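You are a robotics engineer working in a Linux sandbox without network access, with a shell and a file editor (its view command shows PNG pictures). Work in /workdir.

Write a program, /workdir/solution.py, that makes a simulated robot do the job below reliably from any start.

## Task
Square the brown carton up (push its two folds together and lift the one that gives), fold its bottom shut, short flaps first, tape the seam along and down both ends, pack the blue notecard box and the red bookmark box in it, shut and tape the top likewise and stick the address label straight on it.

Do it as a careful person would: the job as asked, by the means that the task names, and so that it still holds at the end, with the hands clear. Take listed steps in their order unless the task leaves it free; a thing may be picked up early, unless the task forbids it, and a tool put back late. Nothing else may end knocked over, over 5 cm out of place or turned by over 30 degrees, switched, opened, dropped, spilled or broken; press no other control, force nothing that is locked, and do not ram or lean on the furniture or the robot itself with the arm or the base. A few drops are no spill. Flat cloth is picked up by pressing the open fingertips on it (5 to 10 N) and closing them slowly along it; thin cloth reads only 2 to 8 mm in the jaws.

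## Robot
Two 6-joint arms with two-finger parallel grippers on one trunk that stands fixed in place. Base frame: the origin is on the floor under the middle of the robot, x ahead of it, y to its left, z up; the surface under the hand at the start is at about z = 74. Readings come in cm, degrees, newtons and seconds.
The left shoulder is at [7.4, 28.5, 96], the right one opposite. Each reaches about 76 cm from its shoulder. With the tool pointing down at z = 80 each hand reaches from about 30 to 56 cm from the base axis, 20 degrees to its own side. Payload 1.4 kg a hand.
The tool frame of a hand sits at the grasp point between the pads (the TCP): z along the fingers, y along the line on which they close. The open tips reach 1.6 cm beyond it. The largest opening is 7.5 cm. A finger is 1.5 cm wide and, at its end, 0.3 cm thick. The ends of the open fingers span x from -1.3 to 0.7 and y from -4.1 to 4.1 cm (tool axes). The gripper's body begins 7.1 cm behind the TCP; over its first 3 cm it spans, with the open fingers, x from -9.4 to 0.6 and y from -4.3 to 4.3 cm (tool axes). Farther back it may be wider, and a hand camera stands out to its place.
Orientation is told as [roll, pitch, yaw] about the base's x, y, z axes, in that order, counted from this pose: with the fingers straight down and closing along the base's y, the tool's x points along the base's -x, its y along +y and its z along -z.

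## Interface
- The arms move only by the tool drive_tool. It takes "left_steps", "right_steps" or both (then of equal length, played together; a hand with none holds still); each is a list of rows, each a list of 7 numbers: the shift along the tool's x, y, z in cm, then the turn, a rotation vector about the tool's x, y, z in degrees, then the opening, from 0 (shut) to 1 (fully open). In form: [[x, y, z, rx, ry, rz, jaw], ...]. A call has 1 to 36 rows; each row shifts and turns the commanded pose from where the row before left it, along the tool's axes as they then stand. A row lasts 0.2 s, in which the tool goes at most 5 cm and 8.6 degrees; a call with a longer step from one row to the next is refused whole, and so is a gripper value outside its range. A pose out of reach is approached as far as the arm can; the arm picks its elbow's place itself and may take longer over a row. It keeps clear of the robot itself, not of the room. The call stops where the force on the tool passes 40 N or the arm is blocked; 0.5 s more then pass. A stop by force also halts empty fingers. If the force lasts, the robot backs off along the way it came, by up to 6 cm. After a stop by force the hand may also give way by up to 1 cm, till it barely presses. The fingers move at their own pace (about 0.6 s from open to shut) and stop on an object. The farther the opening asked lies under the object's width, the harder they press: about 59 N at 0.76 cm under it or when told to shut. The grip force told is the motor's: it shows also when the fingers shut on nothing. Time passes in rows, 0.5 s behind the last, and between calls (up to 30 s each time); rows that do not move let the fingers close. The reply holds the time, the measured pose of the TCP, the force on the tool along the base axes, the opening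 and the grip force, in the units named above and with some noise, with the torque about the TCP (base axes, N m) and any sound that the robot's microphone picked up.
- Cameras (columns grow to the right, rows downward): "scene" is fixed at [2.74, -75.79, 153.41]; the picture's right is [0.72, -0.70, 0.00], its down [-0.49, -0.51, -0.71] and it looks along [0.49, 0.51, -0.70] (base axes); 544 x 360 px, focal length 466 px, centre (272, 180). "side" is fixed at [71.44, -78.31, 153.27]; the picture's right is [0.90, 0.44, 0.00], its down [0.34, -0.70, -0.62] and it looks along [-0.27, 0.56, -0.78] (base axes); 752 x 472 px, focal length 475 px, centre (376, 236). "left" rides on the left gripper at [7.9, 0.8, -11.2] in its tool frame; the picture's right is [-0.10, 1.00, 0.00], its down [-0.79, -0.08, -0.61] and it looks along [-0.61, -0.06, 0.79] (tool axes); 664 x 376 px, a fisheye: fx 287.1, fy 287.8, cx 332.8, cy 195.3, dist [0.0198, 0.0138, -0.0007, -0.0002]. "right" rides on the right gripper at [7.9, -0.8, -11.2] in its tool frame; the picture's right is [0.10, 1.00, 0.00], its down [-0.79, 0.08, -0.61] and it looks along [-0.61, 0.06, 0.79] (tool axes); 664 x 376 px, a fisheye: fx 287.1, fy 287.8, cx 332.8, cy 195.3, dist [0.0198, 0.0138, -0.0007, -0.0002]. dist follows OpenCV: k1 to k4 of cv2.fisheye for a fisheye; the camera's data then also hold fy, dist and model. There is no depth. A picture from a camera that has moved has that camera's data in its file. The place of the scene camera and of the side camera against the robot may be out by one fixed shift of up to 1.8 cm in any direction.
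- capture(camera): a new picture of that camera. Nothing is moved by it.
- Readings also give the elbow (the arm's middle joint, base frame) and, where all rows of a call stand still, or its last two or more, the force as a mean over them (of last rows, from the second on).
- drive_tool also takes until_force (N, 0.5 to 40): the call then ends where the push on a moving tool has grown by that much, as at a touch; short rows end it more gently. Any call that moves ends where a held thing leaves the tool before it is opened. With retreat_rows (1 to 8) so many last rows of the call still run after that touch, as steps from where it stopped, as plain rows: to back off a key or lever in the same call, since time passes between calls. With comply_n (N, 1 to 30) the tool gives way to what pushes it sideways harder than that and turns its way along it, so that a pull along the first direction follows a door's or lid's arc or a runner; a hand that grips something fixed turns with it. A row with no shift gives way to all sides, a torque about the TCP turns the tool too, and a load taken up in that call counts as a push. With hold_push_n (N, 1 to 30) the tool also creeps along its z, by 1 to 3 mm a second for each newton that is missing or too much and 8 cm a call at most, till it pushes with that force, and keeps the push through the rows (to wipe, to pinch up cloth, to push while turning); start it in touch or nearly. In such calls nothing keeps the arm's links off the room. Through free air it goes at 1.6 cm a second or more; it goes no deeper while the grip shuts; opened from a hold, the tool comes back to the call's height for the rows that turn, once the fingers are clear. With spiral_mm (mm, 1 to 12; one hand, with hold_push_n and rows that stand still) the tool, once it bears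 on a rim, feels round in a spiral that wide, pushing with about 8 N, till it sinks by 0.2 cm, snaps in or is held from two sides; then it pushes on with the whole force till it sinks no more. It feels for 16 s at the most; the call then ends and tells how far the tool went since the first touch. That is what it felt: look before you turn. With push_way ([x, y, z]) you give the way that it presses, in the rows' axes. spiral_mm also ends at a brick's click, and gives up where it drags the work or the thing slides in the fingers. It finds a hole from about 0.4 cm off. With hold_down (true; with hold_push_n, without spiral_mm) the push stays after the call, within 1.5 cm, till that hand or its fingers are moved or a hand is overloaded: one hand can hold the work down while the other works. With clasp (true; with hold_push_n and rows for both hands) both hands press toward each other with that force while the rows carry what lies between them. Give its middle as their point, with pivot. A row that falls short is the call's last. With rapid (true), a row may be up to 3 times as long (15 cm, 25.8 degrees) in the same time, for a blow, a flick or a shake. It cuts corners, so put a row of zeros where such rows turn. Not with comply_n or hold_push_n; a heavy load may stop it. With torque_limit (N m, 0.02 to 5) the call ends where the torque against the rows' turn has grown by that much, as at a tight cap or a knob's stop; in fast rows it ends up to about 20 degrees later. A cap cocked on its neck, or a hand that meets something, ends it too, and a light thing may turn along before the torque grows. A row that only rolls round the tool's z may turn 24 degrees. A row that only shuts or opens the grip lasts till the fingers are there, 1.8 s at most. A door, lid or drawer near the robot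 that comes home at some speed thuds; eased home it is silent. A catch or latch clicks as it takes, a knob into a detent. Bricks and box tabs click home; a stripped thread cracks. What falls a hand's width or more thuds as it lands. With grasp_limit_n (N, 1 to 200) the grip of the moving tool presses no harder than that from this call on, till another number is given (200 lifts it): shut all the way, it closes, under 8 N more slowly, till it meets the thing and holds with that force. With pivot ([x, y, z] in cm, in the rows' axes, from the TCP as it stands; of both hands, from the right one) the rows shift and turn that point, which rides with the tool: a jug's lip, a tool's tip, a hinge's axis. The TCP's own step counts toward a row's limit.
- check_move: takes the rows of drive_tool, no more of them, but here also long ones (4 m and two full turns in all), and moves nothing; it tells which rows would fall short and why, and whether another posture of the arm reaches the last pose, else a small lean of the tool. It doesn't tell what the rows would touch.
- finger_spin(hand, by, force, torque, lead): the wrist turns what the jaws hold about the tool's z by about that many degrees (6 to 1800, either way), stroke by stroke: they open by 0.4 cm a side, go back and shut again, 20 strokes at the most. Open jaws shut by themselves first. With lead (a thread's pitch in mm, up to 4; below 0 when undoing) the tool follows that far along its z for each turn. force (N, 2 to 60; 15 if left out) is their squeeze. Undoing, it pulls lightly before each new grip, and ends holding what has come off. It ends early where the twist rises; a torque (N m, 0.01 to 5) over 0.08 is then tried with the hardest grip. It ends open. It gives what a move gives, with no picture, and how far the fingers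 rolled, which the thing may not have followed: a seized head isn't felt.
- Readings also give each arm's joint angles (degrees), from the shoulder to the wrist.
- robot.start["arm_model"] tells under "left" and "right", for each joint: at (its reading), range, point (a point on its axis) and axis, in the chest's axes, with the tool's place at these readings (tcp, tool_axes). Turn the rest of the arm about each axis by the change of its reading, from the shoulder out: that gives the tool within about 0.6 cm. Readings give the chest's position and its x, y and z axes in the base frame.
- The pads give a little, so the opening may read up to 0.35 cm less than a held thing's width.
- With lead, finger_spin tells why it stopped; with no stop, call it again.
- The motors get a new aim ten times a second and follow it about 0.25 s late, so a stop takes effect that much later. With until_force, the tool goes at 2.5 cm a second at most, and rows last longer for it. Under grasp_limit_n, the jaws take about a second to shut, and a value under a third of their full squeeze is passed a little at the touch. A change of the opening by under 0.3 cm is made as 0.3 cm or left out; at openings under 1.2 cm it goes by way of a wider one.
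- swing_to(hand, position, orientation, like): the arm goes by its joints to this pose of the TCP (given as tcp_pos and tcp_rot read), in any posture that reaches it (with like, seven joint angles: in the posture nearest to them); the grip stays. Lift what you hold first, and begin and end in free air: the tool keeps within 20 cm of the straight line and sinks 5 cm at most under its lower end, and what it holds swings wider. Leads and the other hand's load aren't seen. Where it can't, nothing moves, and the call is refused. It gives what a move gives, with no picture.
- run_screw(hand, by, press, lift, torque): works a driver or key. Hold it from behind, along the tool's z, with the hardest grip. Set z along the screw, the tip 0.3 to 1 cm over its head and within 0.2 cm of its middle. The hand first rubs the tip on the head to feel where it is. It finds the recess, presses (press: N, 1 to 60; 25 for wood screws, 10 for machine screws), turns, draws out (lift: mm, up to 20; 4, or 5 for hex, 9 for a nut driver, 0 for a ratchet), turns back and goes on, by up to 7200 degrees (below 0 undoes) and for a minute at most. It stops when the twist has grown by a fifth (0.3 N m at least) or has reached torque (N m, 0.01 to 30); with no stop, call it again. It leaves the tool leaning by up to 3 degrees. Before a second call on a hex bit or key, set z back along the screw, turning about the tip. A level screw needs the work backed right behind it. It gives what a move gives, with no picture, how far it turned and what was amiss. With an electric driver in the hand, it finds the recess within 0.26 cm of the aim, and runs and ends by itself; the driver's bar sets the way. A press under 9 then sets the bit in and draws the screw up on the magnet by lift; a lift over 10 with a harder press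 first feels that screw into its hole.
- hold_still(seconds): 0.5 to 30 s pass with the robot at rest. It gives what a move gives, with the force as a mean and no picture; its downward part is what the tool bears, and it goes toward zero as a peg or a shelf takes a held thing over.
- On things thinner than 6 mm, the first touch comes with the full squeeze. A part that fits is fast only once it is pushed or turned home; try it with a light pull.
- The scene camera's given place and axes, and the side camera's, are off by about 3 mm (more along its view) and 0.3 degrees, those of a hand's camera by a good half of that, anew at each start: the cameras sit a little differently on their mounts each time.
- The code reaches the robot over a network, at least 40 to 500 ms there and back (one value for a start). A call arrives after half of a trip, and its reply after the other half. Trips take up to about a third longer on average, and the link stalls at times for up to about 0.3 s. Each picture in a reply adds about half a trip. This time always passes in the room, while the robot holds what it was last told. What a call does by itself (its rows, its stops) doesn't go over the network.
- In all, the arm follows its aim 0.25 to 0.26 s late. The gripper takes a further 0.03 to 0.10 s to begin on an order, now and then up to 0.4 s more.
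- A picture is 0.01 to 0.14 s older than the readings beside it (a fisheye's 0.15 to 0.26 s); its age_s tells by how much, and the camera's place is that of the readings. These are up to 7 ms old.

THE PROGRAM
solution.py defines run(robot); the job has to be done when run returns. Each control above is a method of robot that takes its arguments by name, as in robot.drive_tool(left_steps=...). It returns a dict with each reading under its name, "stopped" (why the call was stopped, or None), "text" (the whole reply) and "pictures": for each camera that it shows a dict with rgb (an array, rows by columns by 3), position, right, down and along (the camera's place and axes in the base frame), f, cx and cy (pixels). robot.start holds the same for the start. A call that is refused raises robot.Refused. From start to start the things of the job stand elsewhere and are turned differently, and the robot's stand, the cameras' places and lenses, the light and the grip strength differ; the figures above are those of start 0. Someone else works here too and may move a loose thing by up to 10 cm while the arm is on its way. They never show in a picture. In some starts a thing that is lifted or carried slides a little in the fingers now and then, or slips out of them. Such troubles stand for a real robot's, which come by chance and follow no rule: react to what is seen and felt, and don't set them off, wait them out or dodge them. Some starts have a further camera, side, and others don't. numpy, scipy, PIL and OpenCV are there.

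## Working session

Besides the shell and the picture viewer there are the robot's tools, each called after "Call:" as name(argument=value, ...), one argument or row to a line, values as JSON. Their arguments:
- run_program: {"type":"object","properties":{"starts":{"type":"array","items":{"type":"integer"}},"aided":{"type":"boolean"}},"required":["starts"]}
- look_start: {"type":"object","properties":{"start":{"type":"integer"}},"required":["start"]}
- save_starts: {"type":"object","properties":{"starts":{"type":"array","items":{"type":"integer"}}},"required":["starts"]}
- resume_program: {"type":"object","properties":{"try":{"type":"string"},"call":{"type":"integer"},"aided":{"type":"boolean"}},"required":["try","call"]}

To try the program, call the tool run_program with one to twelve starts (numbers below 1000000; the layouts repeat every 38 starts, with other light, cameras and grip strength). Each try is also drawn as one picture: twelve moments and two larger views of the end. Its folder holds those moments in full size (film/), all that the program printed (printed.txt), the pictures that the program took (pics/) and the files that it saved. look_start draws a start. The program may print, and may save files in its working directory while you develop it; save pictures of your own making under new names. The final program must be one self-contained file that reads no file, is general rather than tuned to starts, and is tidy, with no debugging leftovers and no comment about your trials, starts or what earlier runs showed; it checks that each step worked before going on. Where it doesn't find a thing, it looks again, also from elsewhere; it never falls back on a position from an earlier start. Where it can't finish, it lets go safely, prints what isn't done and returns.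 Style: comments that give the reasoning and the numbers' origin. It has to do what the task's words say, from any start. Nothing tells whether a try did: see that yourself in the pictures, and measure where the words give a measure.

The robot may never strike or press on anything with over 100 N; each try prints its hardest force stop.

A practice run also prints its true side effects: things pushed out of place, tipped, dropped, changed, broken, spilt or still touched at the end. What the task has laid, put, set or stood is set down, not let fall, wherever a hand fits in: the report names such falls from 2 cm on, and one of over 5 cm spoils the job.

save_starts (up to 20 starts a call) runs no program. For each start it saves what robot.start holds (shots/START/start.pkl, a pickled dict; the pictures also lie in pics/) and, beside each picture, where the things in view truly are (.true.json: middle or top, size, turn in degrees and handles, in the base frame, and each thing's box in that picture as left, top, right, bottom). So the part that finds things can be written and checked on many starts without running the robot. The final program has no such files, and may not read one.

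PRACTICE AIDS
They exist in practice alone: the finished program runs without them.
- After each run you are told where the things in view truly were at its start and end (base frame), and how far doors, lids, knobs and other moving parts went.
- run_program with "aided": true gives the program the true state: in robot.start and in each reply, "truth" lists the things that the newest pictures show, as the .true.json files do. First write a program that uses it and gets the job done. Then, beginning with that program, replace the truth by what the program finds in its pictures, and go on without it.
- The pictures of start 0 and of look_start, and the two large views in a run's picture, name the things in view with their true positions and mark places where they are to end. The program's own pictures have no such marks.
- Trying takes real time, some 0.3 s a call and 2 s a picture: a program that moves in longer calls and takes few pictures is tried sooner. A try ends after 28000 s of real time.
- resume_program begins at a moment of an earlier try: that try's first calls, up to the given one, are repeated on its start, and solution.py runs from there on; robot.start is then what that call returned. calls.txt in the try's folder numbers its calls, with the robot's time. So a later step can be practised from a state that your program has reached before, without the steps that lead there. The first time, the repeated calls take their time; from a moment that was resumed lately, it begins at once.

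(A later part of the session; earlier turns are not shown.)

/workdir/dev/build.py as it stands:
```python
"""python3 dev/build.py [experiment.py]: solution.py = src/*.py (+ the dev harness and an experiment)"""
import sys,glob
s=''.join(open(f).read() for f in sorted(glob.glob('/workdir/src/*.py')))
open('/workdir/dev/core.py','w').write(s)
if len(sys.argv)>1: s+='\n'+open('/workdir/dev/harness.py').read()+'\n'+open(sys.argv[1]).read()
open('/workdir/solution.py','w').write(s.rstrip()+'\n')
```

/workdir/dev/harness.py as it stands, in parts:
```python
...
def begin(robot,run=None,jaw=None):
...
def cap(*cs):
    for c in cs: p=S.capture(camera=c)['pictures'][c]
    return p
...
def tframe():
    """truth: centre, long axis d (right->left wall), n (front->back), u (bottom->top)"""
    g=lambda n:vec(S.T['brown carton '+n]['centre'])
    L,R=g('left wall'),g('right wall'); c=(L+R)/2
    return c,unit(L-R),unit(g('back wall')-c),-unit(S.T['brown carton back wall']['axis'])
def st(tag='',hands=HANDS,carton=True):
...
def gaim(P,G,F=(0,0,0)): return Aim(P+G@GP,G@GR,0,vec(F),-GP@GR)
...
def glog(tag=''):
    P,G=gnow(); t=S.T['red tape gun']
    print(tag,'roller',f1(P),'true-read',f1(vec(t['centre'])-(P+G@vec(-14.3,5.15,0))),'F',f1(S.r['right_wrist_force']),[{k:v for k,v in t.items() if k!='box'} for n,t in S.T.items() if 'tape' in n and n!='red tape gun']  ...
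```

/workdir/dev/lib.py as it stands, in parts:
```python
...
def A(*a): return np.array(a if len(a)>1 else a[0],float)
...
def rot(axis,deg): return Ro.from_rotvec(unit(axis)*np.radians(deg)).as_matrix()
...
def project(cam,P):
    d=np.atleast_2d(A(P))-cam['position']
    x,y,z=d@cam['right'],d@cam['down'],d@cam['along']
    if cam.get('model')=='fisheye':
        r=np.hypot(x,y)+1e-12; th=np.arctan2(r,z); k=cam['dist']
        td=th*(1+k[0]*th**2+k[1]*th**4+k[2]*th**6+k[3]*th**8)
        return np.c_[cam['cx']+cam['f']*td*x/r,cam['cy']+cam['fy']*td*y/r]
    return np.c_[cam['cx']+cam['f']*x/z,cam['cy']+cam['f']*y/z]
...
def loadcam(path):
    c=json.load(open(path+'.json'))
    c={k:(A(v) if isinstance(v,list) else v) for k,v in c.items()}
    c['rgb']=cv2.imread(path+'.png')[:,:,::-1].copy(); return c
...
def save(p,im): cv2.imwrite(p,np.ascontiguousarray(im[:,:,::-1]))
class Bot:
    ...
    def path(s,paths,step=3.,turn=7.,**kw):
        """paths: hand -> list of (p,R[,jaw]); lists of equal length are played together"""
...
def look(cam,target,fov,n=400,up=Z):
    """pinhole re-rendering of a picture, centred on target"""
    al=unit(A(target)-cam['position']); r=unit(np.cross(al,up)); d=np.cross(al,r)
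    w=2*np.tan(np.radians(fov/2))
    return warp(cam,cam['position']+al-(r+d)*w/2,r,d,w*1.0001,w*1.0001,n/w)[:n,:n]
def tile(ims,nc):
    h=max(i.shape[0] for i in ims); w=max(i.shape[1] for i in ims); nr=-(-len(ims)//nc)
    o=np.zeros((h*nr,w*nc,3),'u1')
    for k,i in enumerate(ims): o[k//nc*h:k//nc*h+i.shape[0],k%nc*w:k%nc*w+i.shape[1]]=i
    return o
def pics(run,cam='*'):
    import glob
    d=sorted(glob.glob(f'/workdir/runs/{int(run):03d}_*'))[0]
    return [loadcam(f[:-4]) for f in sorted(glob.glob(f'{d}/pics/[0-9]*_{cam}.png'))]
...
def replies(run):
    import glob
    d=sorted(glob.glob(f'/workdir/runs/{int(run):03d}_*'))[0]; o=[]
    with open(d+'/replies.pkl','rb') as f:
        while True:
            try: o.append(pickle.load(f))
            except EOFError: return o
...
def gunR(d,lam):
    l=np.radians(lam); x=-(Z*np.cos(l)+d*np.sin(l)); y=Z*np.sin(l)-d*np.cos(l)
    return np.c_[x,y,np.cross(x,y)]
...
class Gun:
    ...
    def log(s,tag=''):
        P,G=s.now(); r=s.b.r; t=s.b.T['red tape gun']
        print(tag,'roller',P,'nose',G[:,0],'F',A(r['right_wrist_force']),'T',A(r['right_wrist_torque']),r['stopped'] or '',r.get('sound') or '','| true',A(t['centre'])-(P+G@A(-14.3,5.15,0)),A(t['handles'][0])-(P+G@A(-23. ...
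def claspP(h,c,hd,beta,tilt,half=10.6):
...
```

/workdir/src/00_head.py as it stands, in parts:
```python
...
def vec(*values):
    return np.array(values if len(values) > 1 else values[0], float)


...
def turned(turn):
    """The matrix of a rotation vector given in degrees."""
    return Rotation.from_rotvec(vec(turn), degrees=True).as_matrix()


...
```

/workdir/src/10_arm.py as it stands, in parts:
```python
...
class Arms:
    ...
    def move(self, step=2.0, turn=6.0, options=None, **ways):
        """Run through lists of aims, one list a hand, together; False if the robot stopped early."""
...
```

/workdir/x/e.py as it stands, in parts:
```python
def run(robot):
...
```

View /workdir/v/a.png

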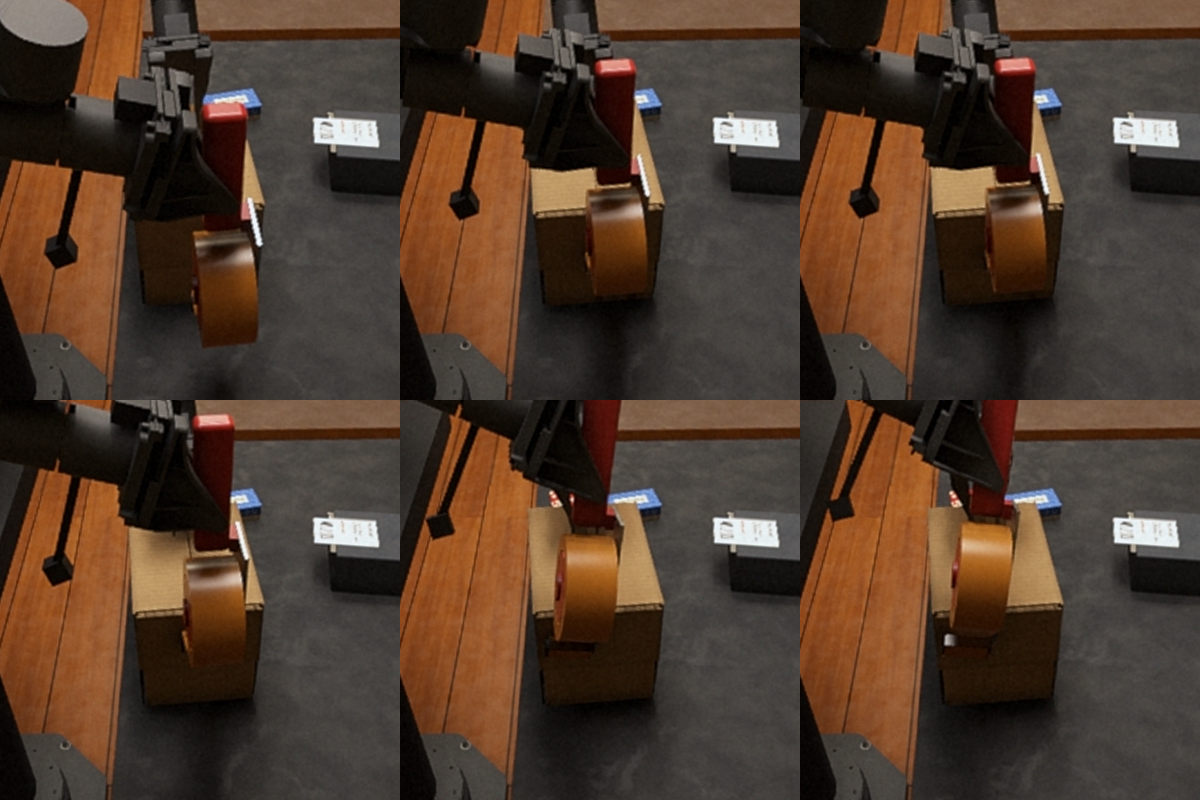

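```bash
cd /workdir; ./vw 43 scene,side 1 42 -22 89 14 600
```

```text
(no output)
```

View /workdir/v/a.png

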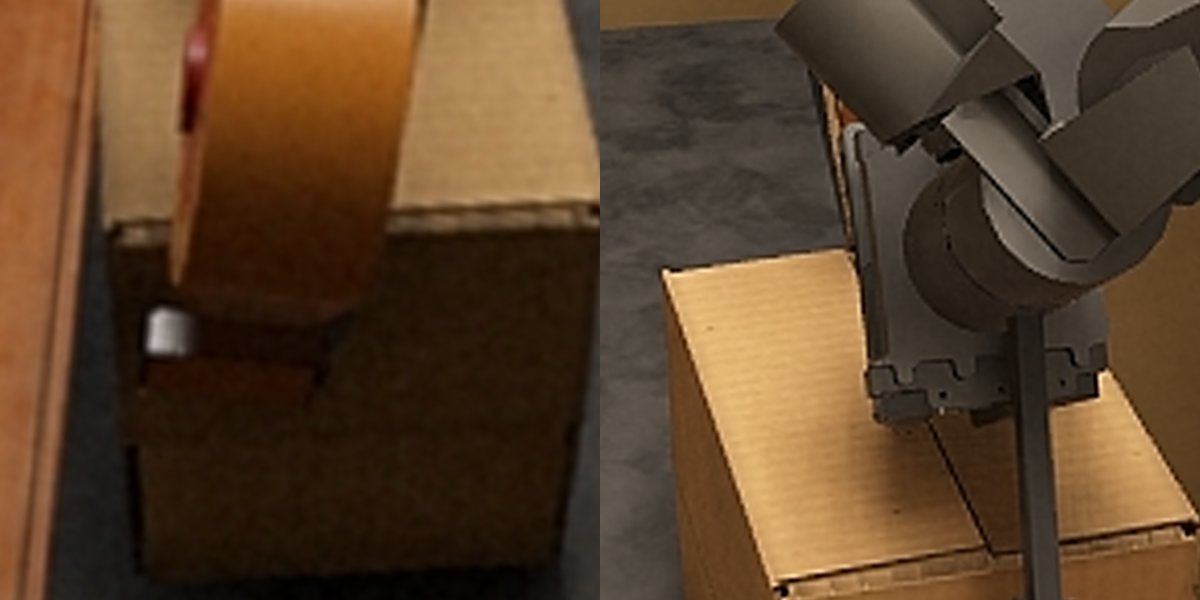

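```bash
cd /workdir; ls runs; ls v; for r in 22 23 24 41; do ls runs/0${r}_*/pics | grep png | tr '\n' ' '; echo; done
```

```text
002_start1
004_start33
005_start33
006_start33
007_start33
008_start33
009_start33
010_start33
011_start33
012_start33
013_start33
014_start29
015_start29
016_start21
017_start21
018_start21
019_start21
020_start21
021_start21
022_start17
023_start17
024_start17
025_start21
026_start21
027_start21
028_start17
029_start17
030_start21
031_start21
032_start21
033_start21
034_start21
035_start21
036_start21
037_start21
038_start21
039_start21
040_start21
041_start21
042_start21
043_start21
a.png
b.png
scene0.png
scene1.png
scene2.png
scene3.png
side0.png
side1.png
side2.png
side3.png
000_left.png 000_right.png 000_scene.png 000_side.png 003_right.png 008_side.png 011_right.png 016_right.png 018_right.png 024_side.png 025_scene.png 
026_scene.png 031_side.png 032_scene.png 042_side.png 043_scene.png 049_side.png 052_side.png 053_scene.png 
056_scene.png 064_left.png 070_side.png 071_left.png 079_side.png 080_left.png 083_side.png 084_left.png 
160_side.png 161_scene.png 177_side.png 178_scene.png 
```

```bash
cd /workdir; python3 - <<'E'
import sys; sys.path.insert(0,'dev')
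from lib import *
ps=pics(22,'right')
for p in ps: print(p['position'],p['along'])
rs=replies(22)
print([t for r,c in rs for t in r.get('truth',[]) if 'gun' in t['name']][0])
save('v/a.png',tile([p['rgb'] for p in ps[1:]],2))
E
```

```text
[ 23.03 -13.2  106.9 ] [ 0.61  0.06 -0.79]
[ 27.76 -53.1   96.78] [ 0.82  0.2  -0.54]
[ 31.74 -64.76  89.24] [ 0.41  0.71 -0.57]
[ 32.13 -64.63  96.41] [ 0.43  0.73 -0.54]
[ 40.08 -50.53 101.87] [-0.17 -0.35 -0.92]
{'name': 'red tape gun', 'centre': [44.5, -47.6, 76.9], 'size': [30.7, 12.5, 5.8], 'yaw': 10.0, 'tilt': 0, 'foot_top_z': [74.0, 79.8], 'handles': [[35.6, -50.9, 76.9]]}
```

View /workdir/v/a.png

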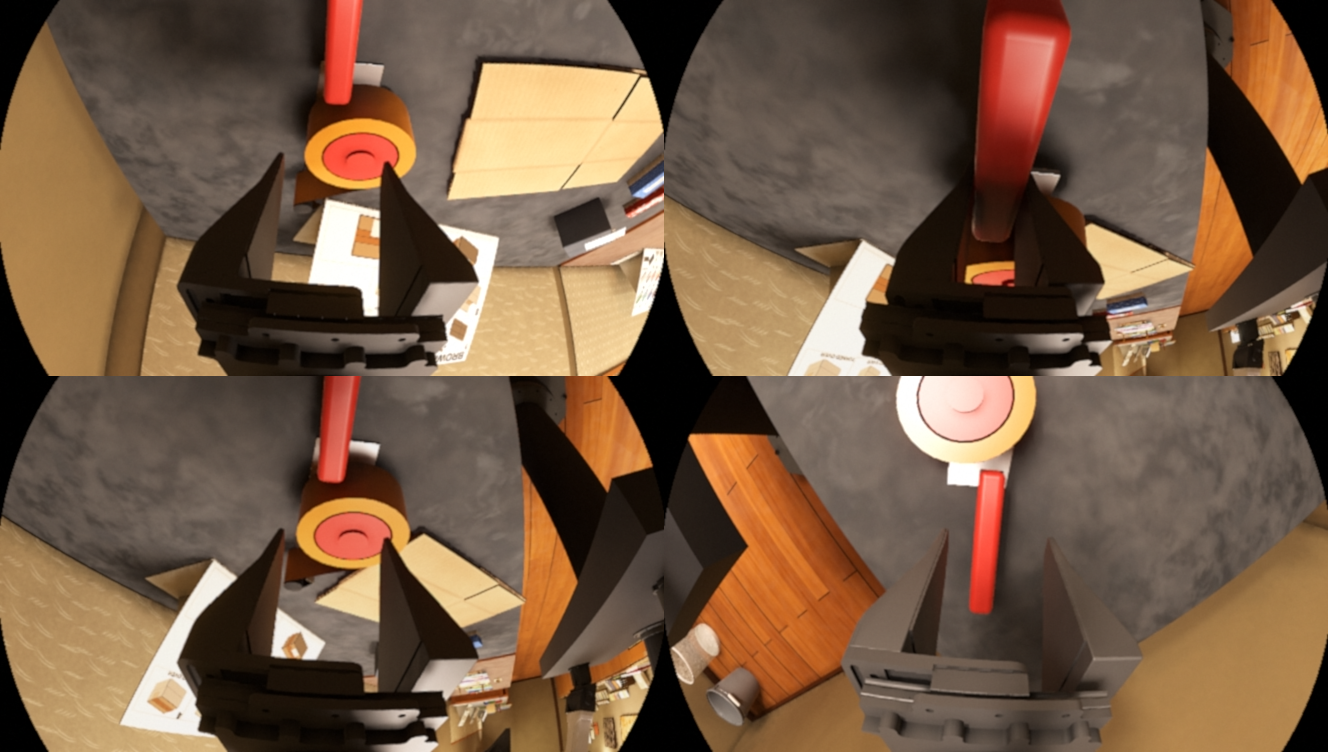

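```bash
cd /workdir; python3 - <<'E'
import sys,glob; sys.path.insert(0,'dev')
from lib import *
t=[t for f in glob.glob('shots/33/pics/*.true.json') for t in json.load(open(f))['things']]
g=[x for x in t if 'gun' in x['name']]; print(g[:1]); print([x for x in t if 'leaf' in x['name']][:1])
c=A(g[0]['centre']); R=rot(Z,10); head=c+R@A(13.5,-4,0)
L=[]
for r in range(4,14):
    for f in sorted(glob.glob(f'runs/{r:03d}_*/pics/[0-9]*_right.png')):
        p=loadcam(f[:-4]); uv=project(p,head)[0]
        d=np.linalg.norm(p['position']-head)
        if 60<uv[0]<600 and 20<uv[1]<340: L.append((d,f,uv,p))
L.sort(key=lambda x:x[0])
for l in L[:8]: print(l[:3],l[3]['position'])
save('v/a.png',tile([look(l[3],head,np.degrees(2*np.arctan(9/l[0])),420) for l in L[:6]],3))
E
```

```text
[]
[]Traceback (most recent call last):
  File "<stdin>", line 5, in <module>
IndexError: list index out of range
```

View /workdir/v/a.png

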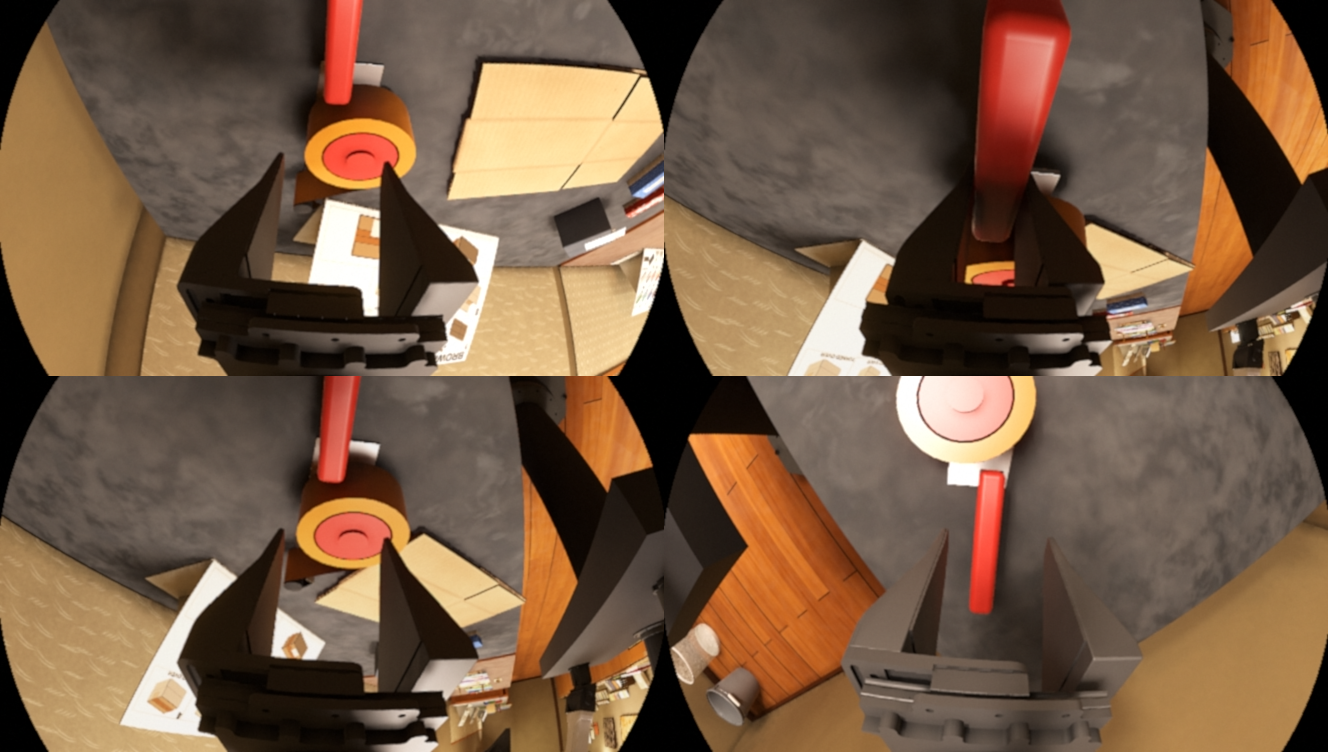

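```bash
cd /workdir; python3 - <<'E'
import sys,glob; sys.path.insert(0,'dev')
from lib import *
for r in range(4,14):
    print(r,[os.path.basename(f)[:-4] for f in sorted(glob.glob(f'runs/{r:03d}_*/pics/[0-9]*.png'))])
import subprocess
print(subprocess.run('grep -l "tape gun" runs/0*_start33/*.txt runs/0*_start33/pics/*.json | head -5',shell=True,capture_output=True,text=True).stdout)
E
```

```text
4 ['000_left', '000_right', '000_scene', '000_side', '014_right']
5 ['000_left', '000_right', '000_scene', '000_side', '003_right', '006_right', '008_right', '011_right', '013_right', '015_right', '018_right', '019_side', '020_scene']
6 ['000_left', '000_right', '000_scene', '000_side', '004_right', '008_right', '011_right', '015_right', '018_right', '022_right', '026_right', '029_right']
7 ['000_left', '000_right', '000_scene', '000_side', '005_left', '009_left', '012_left', '016_left', '020_left', '023_left', '032_side', '033_left', '034_right', '045_side', '046_scene']
8 ['000_left', '000_right', '000_scene', '000_side', '015_side', '016_left', '017_right']
9 ['018_right', '031_side', '032_left', '033_right']
10 ['035_right', '048_side', '049_left', '050_right']
11 ['000_left', '000_right', '000_scene', '000_side']
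12 ['000_left', '000_right', '000_scene', '000_side', '021_side', '022_left', '023_right']
13 ['000_left', '000_right', '000_scene', '000_side', '021_side', '022_left', '023_right']
runs/005_start33/printed.txt
```

```bash
cd /workdir; python3 - <<'E'
import sys,glob; sys.path.insert(0,'dev')
from lib import *
ps=pics(5,'right')[1:]+pics(6,'right')[1:]
save('v/a.png',tile([cv2.resize(p['rgb'],None,fx=.5,fy=.5,interpolation=cv2.INTER_AREA) for p in ps],4))
for p in ps: print(p['position'],p['along'])
E
grep -o "{'name': 'red tape gun'[^}]*}" runs/005_start33/printed.txt | head -1; grep gun runs/005_start33/printed.txt | head -2 | cut -c1-300
```

```text
[ 57.87 -22.05 112.86] [ 0.79  0.01 -0.61]
[ 64.12 -32.42 107.29] [ 0.82 -0.01 -0.57]
[ 60.03 -21.93 102.24] [ 0.71  0.   -0.71]
[ 44.76 -52.02 104.62] [ 0.15  0.01 -0.99]
[ 40.06 -33.86  96.99] [ 0.48 -0.57 -0.67]
[ 41.87 -67.91  97.42] [ 0.45  0.54 -0.71]
[ 52.1  -47.93 100.33] [ 0.24 -0.16 -0.96]
[ 60.16 -12.35 103.94] [ 0.94 -0.32 -0.14]
[ 59.97 -30.11 103.26] [ 0.89  0.37 -0.25]
[ 62.03 -22.   100.22] [ 0.68 -0.39 -0.62]
[ 60.03 -53.83  95.02] [ 0.03  0.4  -0.92]
[ 53.95 -37.87  89.48] [ 0.5  -0.85 -0.18]
[ 51.95 -68.03  89.21] [ 0.34  0.9  -0.27]
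[ 44.93 -42.03  92.95] [-0.02 -0.87 -0.5 ]
[ 44.98 -54.07  96.37] [ 0.15  0.36 -0.92]
{'name': 'red tape gun', 'centre': [49.5, -52.6, 76.9], 'size': [30.7, 12.5, 5.8], 'yaw': 10.0, 'tilt': 0, 'foot_top_z': [74.0, 79.8], 'handles': [[40.6, -55.9, 76.9]]}
{'name': 'red tape gun', 'centre': [49.5, -52.6, 76.9], 'size': [30.7, 12.5, 5.8], 'yaw': 10.0, 'tilt': 0, 'foot_top_z': [74.0, 79.8], 'handles': [[40.6, -55.9, 76.9]]}
```

View /workdir/v/a.png

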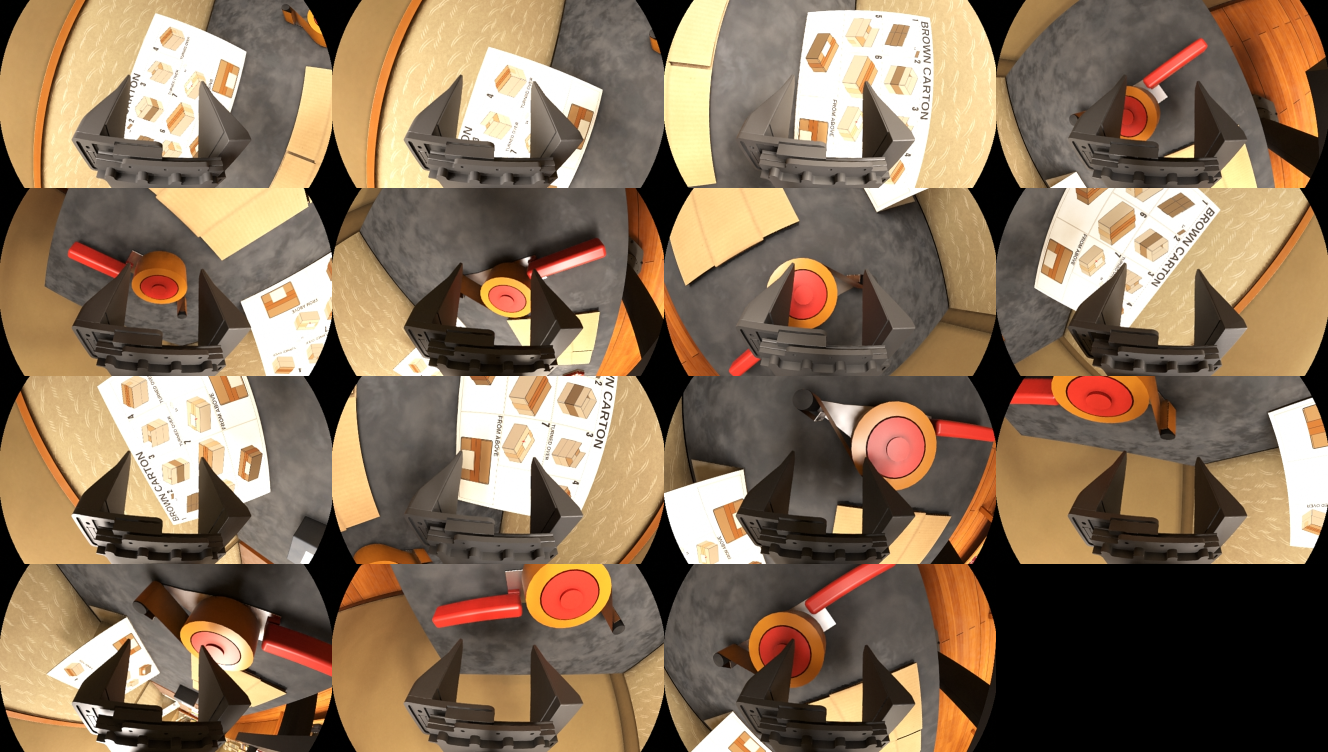

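```bash
cd /workdir; python3 - <<'E'
import sys,glob; sys.path.insert(0,'dev')
from lib import *
ps=pics(5,'right')[1:]+pics(6,'right')[1:]
head=A(49.5,-52.6,76.9)+rot(Z,10)@A(12.5,-3.5,0)
save('v/a.png',tile([look(ps[i],head,np.degrees(2*np.arctan(6.5/np.linalg.norm(ps[i]['position']-head))),430) for i in (10,11,12,14,6,13)],3))
E
```

```text
(no output)
```

View /workdir/v/a.png

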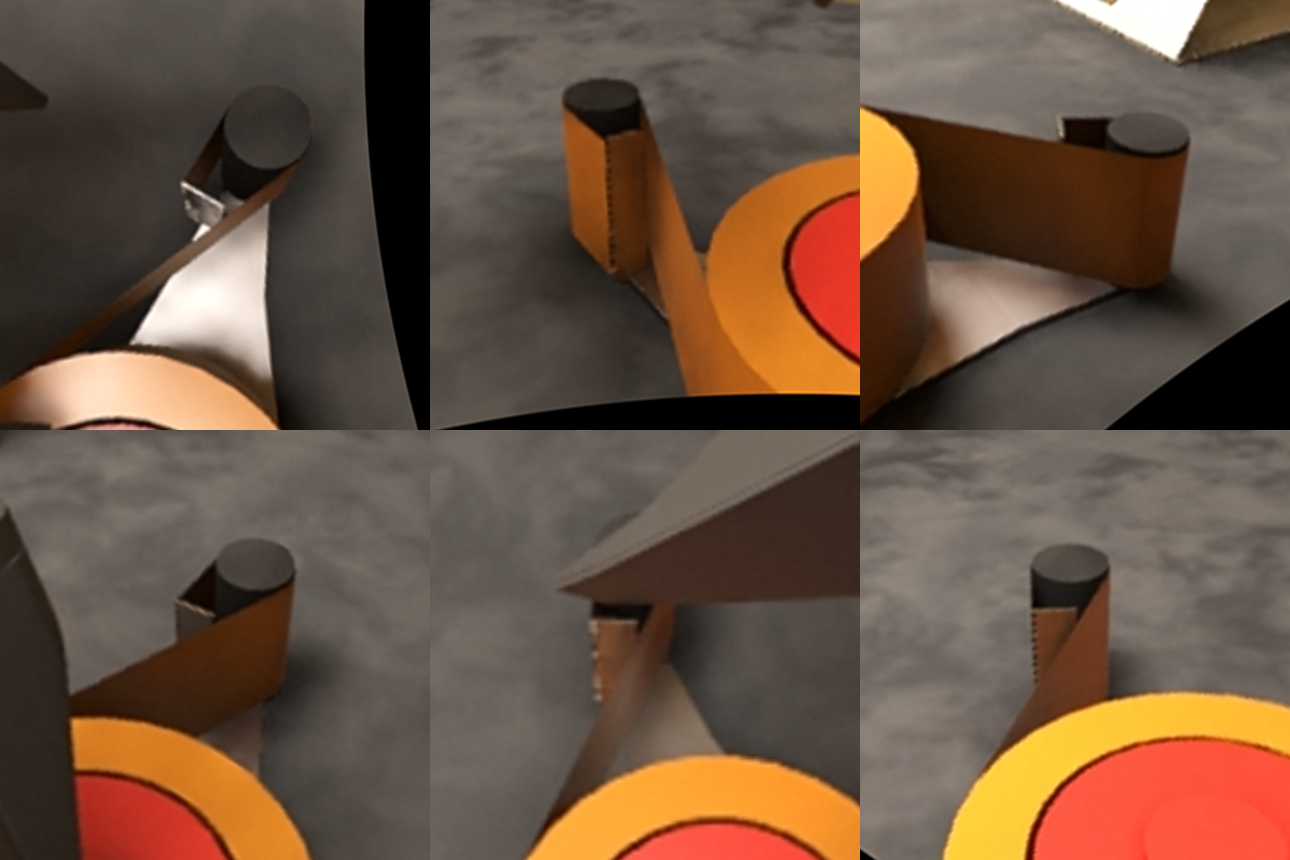

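```bash
cd /workdir; cat runs/043_start21/calls.txt | tail -24; cat > x/e.py <<'E'
def run(robot):
    global GR
    a=begin(robot,43); st(''); h='right'
    GR=turned(Z*6)@GR; glog()
    c,d,n,u=tframe(); n=np.cross(d,Z); mid=vec(c[0],c[1],91.2)+Z*1.3
    def g(s,z,l,fd=0,fz=0): return gaim(mid+d*s+Z*z,lib.gunR(d,l),d*fd+Z*fz)
    a.move(right=[g(-17,3.5,0),g(-9,3.5,10)],step=2); cap('scene'); glog('over')
    a.move(right=g(-9,1.1,10),step=1); cap('scene'); glog('touch')
    a.move(right=g(-9,1.1,10,0,-4),step=.7); cap('scene'); glog('press')
    a.move(right=g(-9,1.1,10,0,-9),step=.7); cap('scene'); glog('press'); st()
    a.move(right=g(-4,1.1,10,1,-9),step=.7); cap('scene'); glog('roll'); st()
    a.move(right=g(-4,1.1,10,0,0),step=.7); glog('relax')
    a.move(right=g(-4,6,10,0,0),step=.7); cap('scene','side'); glog('lift'); st()
E
python3 dev/build.py x/e.py; python3 dev/mock.py r43@258
```

```text
137 246.6 s capture
138 246.8 s capture
139 247.9 s drive_tool
140 251.1 s drive_tool
141 251.2 s capture
142 254.3 s drive_tool
143 254.4 s capture
144 257.6 s drive_tool
145 257.7 s capture
146 259.6 s drive_tool
147 259.7 s capture
148 261.9 s drive_tool
149 262.1 s capture
150 263.6 s drive_tool
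151 263.7 s capture
152 265.6 s drive_tool
153 265.7 s capture
154 269.4 s drive_tool
155 269.6 s capture
156 269.8 s capture
157 271.7 s drive_tool
158 271.8 s capture
159 272.1 s capture
160 272.3 s capturemock ok 7 calls 54 rows
```

Call:
resume_program(
  try="043_start21",
  call=147,
  aided=true,
)

```text
start 21: the program ran to its end; ended at 276 s after 14 calls; force stops 0; side effects: order carton back bottom is still touched; order carton front bottom is still touched; picture: runs/044_start21/film.png
truly, at the start (base frame, cm): brown carton middle [46.4, -8.5, 74.2], turned -83.0 degrees; blue notecard box middle [51.0, 19.8, 75.6], turned 103.0 degrees; brown carton inside top [42.2, -9.0, 81.6], turned -83.0 degrees; red bookmark box middle [39.8, 17.4, 75.3], turned -173.0 degrees; address label middle [67.8, 4.6, 81.5], turned -98.0 degrees; brown carton front bottom flap middle [38.0, -9.6, 74.2], turned to 0.0 degrees (shut 90.0, open 0.0); brown carton left bottom flap middle [37.9, -6.3, 74.8], turned to 0.0 degrees (shut 90.0, open 0.0); brown carton back bottom flap middle [39.8, -24.0, 75.1], turned to 0.0 degrees (shut 90.0, open 0.0); brown carton right bottom flap middle [40.6, -27.1, 74.4], turned to -0.0 degrees (shut 90.0, open 0.0); brown carton left wall middle [46.0, -5.3, 74.8], turned to 2.0 degrees (shut 90.0, open 0.0); brown carton back wall middle [48.3, -22.9, 75.1], turned to 178.0 degrees (shut 90.0, open 0.0); brown carton right wall middle [48.7, -26.1, 74.4], turned to 2.0 degrees (shut 90.0, open 0.0); brown carton left top flap middle [54.0, -4.2, 74.8], turned to 0.0 degrees (shut 90.0, open 0.0); brown carton front top flap middle [54.9, -7.4, 74.2], turned to 0.0 degrees (shut 90.0, open 0.0);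 brown carton back top flap middle [56.7, -21.8, 75.1], turned to 0.0 degrees (shut 90.0, open 0.0); brown carton right top flap middle [56.7, -25.1, 74.4], turned to -0.0 degrees (shut 90.0, open 0.0)
truly, at the end (base frame, cm): brown carton middle [36.0, -11.9, 86.1], turned -85.0 degrees; blue notecard box middle [51.0, 19.8, 75.6], turned 103.0 degrees; brown carton inside top [43.4, -11.3, 90.4], turned -85.0 degrees; red bookmark box middle [39.5, 18.3, 75.3], turned -172.0 degrees; address label middle [67.8, 4.6, 81.5], turned -98.0 degrees; brown carton back bottom flap middle [47.4, -11.2, 92.2], turned to 70.7 degrees (shut 90.0, open 0.0); brown carton left bottom flap middle [42.8, -4.4, 90.6], turned to 89.0 degrees (shut 90.0, open 0.0); brown carton front bottom flap middle [39.6, -11.6, 91.9], turned to 75.3 degrees (shut 90.0, open 0.0); brown carton right bottom flap middle [44.1, -18.3, 90.7], turned to 88.7 degrees (shut 90.0, open 0.0); brown carton back wall middle [50.8, -10.9, 86.1], turned to 91.1 degrees (shut 90.0, open 0.0); brown carton left wall middle [42.5, -0.7, 86.1], turned to 88.9 degrees (shut 90.0, open 0.0); brown carton right wall middle [44.4, -22.0, 86.1], turned to 88.9 degrees (shut 90.0, open 0.0); brown carton left top flap middle [42.5, -0.7, 78.0], turned to 0.0 degrees (shut 90.0, open 0.0); brown carton back top flap middle [50.7, -10.9, 77.6], turned to 2.1 degrees (shut 90.0, open 0.0); brown carton front top flap middle [36.0, -11.9, 77.6], turned to -0.1 degrees (shut 90.0, open 0.0); brown carton right top flap middle [44.3, -22.0, 78.0], turned to 0.4 degrees (shut 90.0, open 0.0)
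truly, parts that move: brown carton front bottom flap turns from 90 (shut) to 0 (open) degrees: 0 at the start, 0 to 90.3 on the way, 75.3 at the end; brown carton left bottom flap turns from 90 (shut) to 0 (open) degrees: 0 at the start, 0 to 90 on the way, 89 at the end; brown carton back bottom flap turns from 90 (shut) to 0 (open) degrees: 0 at the start, 0 to 89.4 on the way, 70.7 at the end; brown carton right bottom flap turns from 90 (shut) to 0 (open) degrees: -0 at the start, -0 to 90 on the way, 88.7 at the end; brown carton left wall turns from 90 (shut) to 0 (open) degrees: 2 at the start, 2 to 89.1 on the way, 88.9 at the end; brown carton back wall turns from 90 (shut) to 0 (open) degrees: 178 at the start, 90.9 to 178 on the way, 91.1 at the end; brown carton right wall turns from 90 (shut) to 0 (open) degrees: 2 at the start, 2 to 89.1 on the way, 88.9 at the end; brown carton left top flap turns from 90 (shut) to 0 (open) degrees: 0 at the start, 0 to 0 on the way, 0 at the end
```

```bash
cd /workdir; ./lg 44; cat runs/044_start21/printed.txt | head; cat runs/044_start21/calls.txt | tail -15;  ./vw 44 scene 6 44 -20 92 35 400
```

```text
 c[43.5 -11.3 86.1] hd95 dz0.00 th90 sh89 B:89,89,75,71 T:0,0,-0,2 L[43.7 -9.8 93.6] e[0.9 -1.3 2.3] F[-0.7 -0.6 3.8] w2.7 R[48.2 -34.2 109.0] e[1.2 -0.5 3.9] F[-0.3 -0.2 0.1] w0.0
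 roller [48.8 -30.5 89.4] true-read [-4.5 12.8 -1.5] F [-0.3 -0.2 0.1] 
over roller [47.0 -19.9 99.4] true-read [-2.8 -0.1 -12.2] F [-0.2 -1.1 0.9] 
touch roller [47.3 -19.9 97.0] true-read [-3.0 -0.2 -9.8] F [0.4 0.4 1.3] 
press roller [44.8 -20.8 93.9] true-read [-2.0 0.1 -6.9] F [-0.4 -0.1 0.1] 
press roller [41.1 -22.2 90.0] true-read [-0.3 0.7 -2.9] F [0.0 -0.9 0.0] 
 c[43.5 -11.3 86.1] hd95 dz0.00 th90 sh89 B:89,89,75,71 T:0,0,-0,2 L[43.7 -9.7 93.6] e[0.9 -1.2 2.3] F[0.0 -0.9 4.0] w2.7 R[45.2 -20.8 109.4] e[-0.6 -0.6 -4.1] F[0.0 -0.9 0.0] w0.0
roll roller [41.1 -16.4 90.0] true-read [-0.2 -5.0 -3.0] F [-0.5 -0.1 0.5] 
 c[43.5 -11.3 86.1] hd95 dz0.00 th90 sh89 B:89,89,75,71 T:0,0,-0,2 L[43.7 -9.7 93.6] e[0.9 -1.2 2.3] F[0.2 0.3 3.5] w2.7 R[44.9 -15.2 109.6] e[-0.4 0.1 -3.9] F[-0.5 -0.1 0.5] w0.0
relax roller [46.4 -14.7 96.4] true-read [-2.3 -5.3 -9.2] F [0.3 -0.8 0.4] 
lift roller [46.4 -14.7 101.5] true-read [-2.3 -5.2 -14.3] F [-1.7 -1.9 -2.2] 
 c[43.5 -11.3 86.1] hd95 dz0.00 th90 sh89 B:89,89,75,71 T:0,0,-0,2 L[43.7 -9.7 93.6] e[0.9 -1.2 2.3] F[0.4 0.4 2.5] w2.7 R[46.1 -15.5 121.4] e[0.7 -0.2 3.0] F[-1.7 -1.9 -2.2] w0.0
147 260.1 s capture
148 263.2 s drive_tool
149 263.4 s capture
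150 264.7 s drive_tool
151 264.8 s capture
152 266.5 s drive_tool
153 266.6 s capture
154 268.5 s drive_tool
155 268.7 s capture
156 271.2 s drive_tool
157 271.3 s capture
158 274.0 s drive_tool
159 276.0 s drive_tool
160 276.1 s capture
161 276.3 s capture
```

View /workdir/v/a.png

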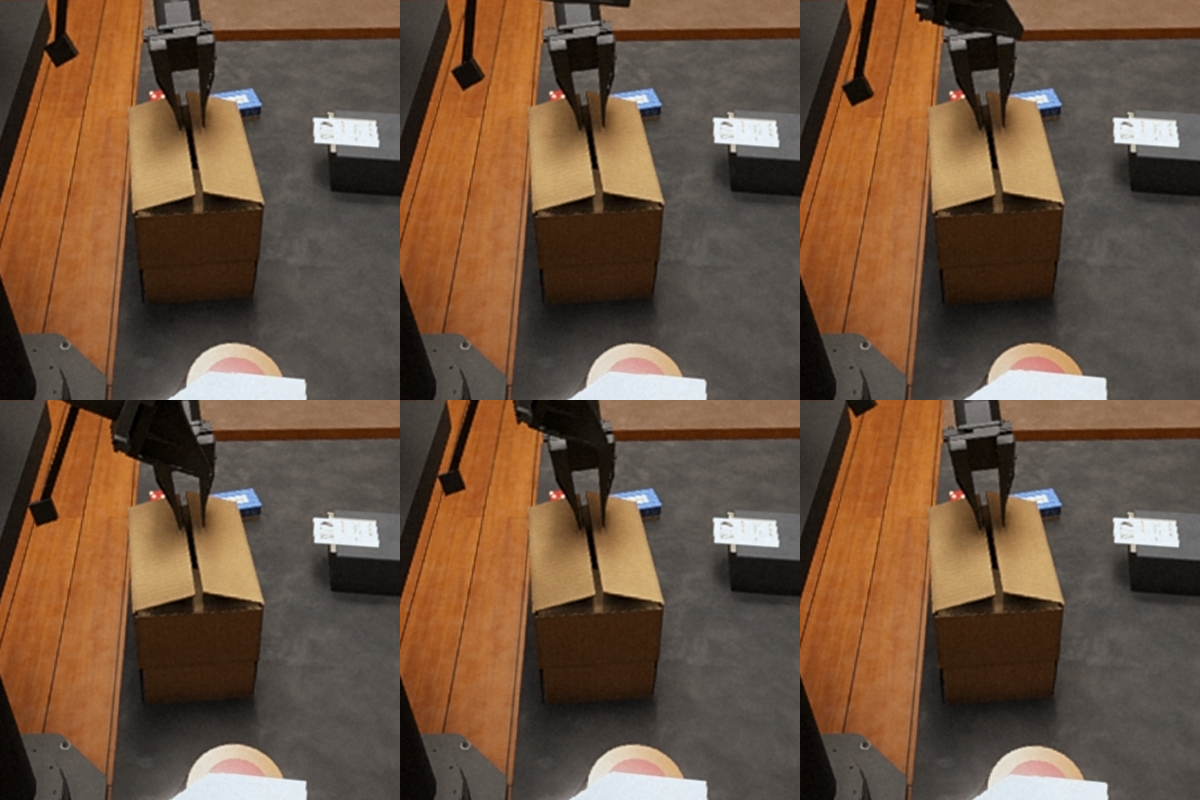

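```bash
cd /workdir; ls runs/044_start21/film runs/044_start21/pics; sed -n 1,3p runs/044_start21/calls.txt; sed -n 125,148p runs/044_start21/calls.txt; python3 - <<'E'
import sys; sys.path.insert(0,'dev')
from lib import *
for run in (41,42,43):
    print(run)
    for r,c in replies(run):
        if 't' in r and r['t']>225: print(r['t'],r['right_tcp_pos'],r['right_grip_width'],r['right_gripper_force'],r['right_wrist_force'],r['right_wrist_torque'],r.get('stopped'),[k for k in r if k not in('t','stopped','truth') and not k.startswith(('left_','right_','chest'))])
E
```

```text
runs/044_start21/film:
00_247s.png
01_260s.png
02_260s.png
03_260s.png
04_263s.png
05_265s.png
06_267s.png
07_269s.png
08_271s.png
09_271s.png
10_276s.png
11_276s.png

runs/044_start21/pics:
192_scene.json
192_scene.png
194_scene.json
194_scene.png
196_scene.json
196_scene.png
198_scene.json
198_scene.png
200_scene.json
200_scene.png
202_scene.json
202_scene.png
205_scene.json
205_scene.png
206_side.json
206_side.png
1 1.2 s swing_to
2 2.0 s drive_tool
3 3.2 s swing_to
125 221.1 s drive_tool
126 222.7 s drive_tool
127 224.7 s drive_tool
128 226.9 s drive_tool
129 228.6 s drive_tool
130 229.4 s drive_tool
131 231.1 s drive_tool
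132 239.0 s drive_tool
133 241.0 s drive_tool
134 242.6 s drive_tool
135 243.9 s drive_tool
136 246.5 s drive_tool
137 246.6 s capture
138 246.8 s capture
139 247.9 s drive_tool
140 251.1 s drive_tool
141 251.2 s capture
142 254.3 s drive_tool
143 254.4 s capture
144 257.9 s drive_tool
145 258.1 s capture
146 260.0 s drive_tool
147 260.1 s capture
148 263.2 s drive_tool
41
226.9 [37.97, -54.84, 80.34] 2.18 52.7 [-1.2, 0.6, -3.9] [-0.31, 0.16, -0.03] None ["right joints allow a turn about the tool's z of"]
228.6 [38.21, -55.04, 76.95] 2.18 53.2 [1.0, -1.9, -3.8] [-0.32, 0.17, -0.02] None ["right joints allow a turn about the tool's z of"]
229.4 [38.17, -55.15, 76.93] 5.28 0.1 [1.8, -0.8, -0.6] [0.04, -0.01, 0.0] None ["right joints allow a turn about the tool's z of"]
231.1 [37.87, -54.75, 86.33] 5.28 0.0 [0.3, 0.3, -0.6] [0.0, 0.0, 0.0] None ["right joints allow a turn about the tool's z of"]
239.0 [37.07, -52.63, 87.13] 5.28 0.1 [-0.7, 0.6, -0.8] [-0.02, 0.01, 0.05] None ["right joints allow a turn about the tool's z of"]
241.0 [38.3, -54.4, 86.71] 5.28 0.2 [-0.3, 1.4, -0.2] [0.0, 0.0, 0.07] None ["right joints allow a turn about the tool's z of"]
242.6 [38.45, -54.56, 76.98] 5.28 0.0 [-0.2, 1.1, 0.5] [0.03, 0.03, -0.01] None ["right joints allow a turn about the tool's z of"]
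243.9 [38.42, -54.59, 76.98] 2.18 53.1 [-0.9, 1.4, 0.5] [-0.06, -0.23, -0.03] None ["right joints allow a turn about the tool's z of"]
246.5 [38.1, -54.42, 84.35] 2.18 53.0 [-1.3, 2.2, -4.9] [-0.36, 0.18, 0.0] None ["right joints allow a turn about the tool's z of"]
42
246.8 [38.13, -54.4, 84.34] 2.18 52.6 [-0.4, 0.3, -3.7] [-0.31, 0.14, 0.02] None ['taken', 'arm_model']
247.7 [38.13, -54.4, 84.34] 2.18 52.8 [-0.1, -0.5, -3.4] [-0.29, 0.16, -0.01] None ["left joints allow a turn about the tool's z of"]
252.9 [47.47, -36.84, 107.21] 0.0 38.7 [-0.5, 0.1, -0.1] [-0.02, 0.0, -0.01] stopped in row 20 (right hand): the held thing left the tool; the commanded pose is now the measured one ["right joints allow a turn about the tool's z of", 'stopped in row 20 (right hand)']
254.3 [46.26, -31.91, 109.45] 0.0 38.8 [-0.7, 2.1, -0.2] [0.04, 0.06, -0.02] None ["right joints allow a turn about the tool's z of"]
256.6 [45.86, -27.75, 109.53] 0.0 38.9 [0.7, 0.4, 1.3] [-0.01, 0.03, -0.01] None ["right joints allow a turn about the tool's z of"]
258.0 [45.52, -25.16, 109.3] 0.0 38.6 [-0.8, 0.1, 0.7] [-0.01, 0.0, -0.03] None ["right joints allow a turn about the tool's z of"]
260.1 [45.33, -24.04, 113.05] 0.0 38.7 [0.1, 0.4, 0.2] [0.03, -0.05, 0.02] None ["right joints allow a turn about the tool's z of"]
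263.9 [43.8, -19.65, 111.01] 0.0 38.6 [-2.3, -1.8, -2.5] [-0.02, -0.03, 0.0] None ["right joints allow a turn about the tool's z of"]
266.1 [43.39, -15.61, 111.12] 0.0 38.9 [-0.4, -0.7, 0.2] [-0.01, 0.0, -0.01] None ["right joints allow a turn about the tool's z of"]
43
246.8 [38.13, -54.4, 84.34] 2.18 52.6 [-0.4, 0.3, -3.7] [-0.31, 0.14, 0.02] None ['taken', 'arm_model']
247.9 [38.13, -54.4, 84.34] 2.18 52.8 [-0.1, -0.6, -3.4] [-0.29, 0.16, -0.01] None ["left joints allow a turn about the tool's z of"]
251.1 [42.76, -49.22, 89.86] 2.18 52.8 [1.7, -2.2, -4.3] [-0.34, -0.02, 0.01] None ["right joints allow a turn about the tool's z of"]
254.3 [45.47, -43.5, 95.37] 2.18 53.1 [1.2, -0.5, -3.7] [-0.19, -0.04, -0.02] None ["right joints allow a turn about the tool's z of"]
257.6 [46.24, -37.18, 101.88] 2.18 53.4 [2.2, -1.9, -4.0] [-0.08, -0.06, -0.02] None ["right joints allow a turn about the tool's z of"]
259.6 [45.7, -34.05, 105.56] 2.18 52.7 [0.9, -0.3, -3.9] [0.04, 0.05, -0.01] None ["right joints allow a turn about the tool's z of"]
261.9 [45.14, -27.71, 105.47] 2.18 53.1 [1.2, 0.0, -2.9] [0.06, 0.04, -0.01] None ["right joints allow a turn about the tool's z of"]
263.6 [45.11, -27.22, 105.45] 2.18 52.8 [-1.1, -2.9, -5.4] [-0.58, -0.15, -0.05] None ["right joints allow a turn about the tool's z of"]
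265.6 [44.97, -26.3, 108.78] 2.18 53.5 [-2.0, -3.2, -6.7] [-0.48, -0.13, -0.05] None ["right joints allow a turn about the tool's z of"]
269.4 [43.15, -20.66, 107.93] 2.18 52.6 [-0.5, -2.3, -4.4] [-0.05, -0.08, 0.01] None ["right joints allow a turn about the tool's z of"]
271.7 [42.93, -18.58, 107.95] 2.18 52.5 [-1.2, -5.7, -5.9] [-0.5, -0.05, -0.01] None ["right joints allow a turn about the tool's z of"]
```

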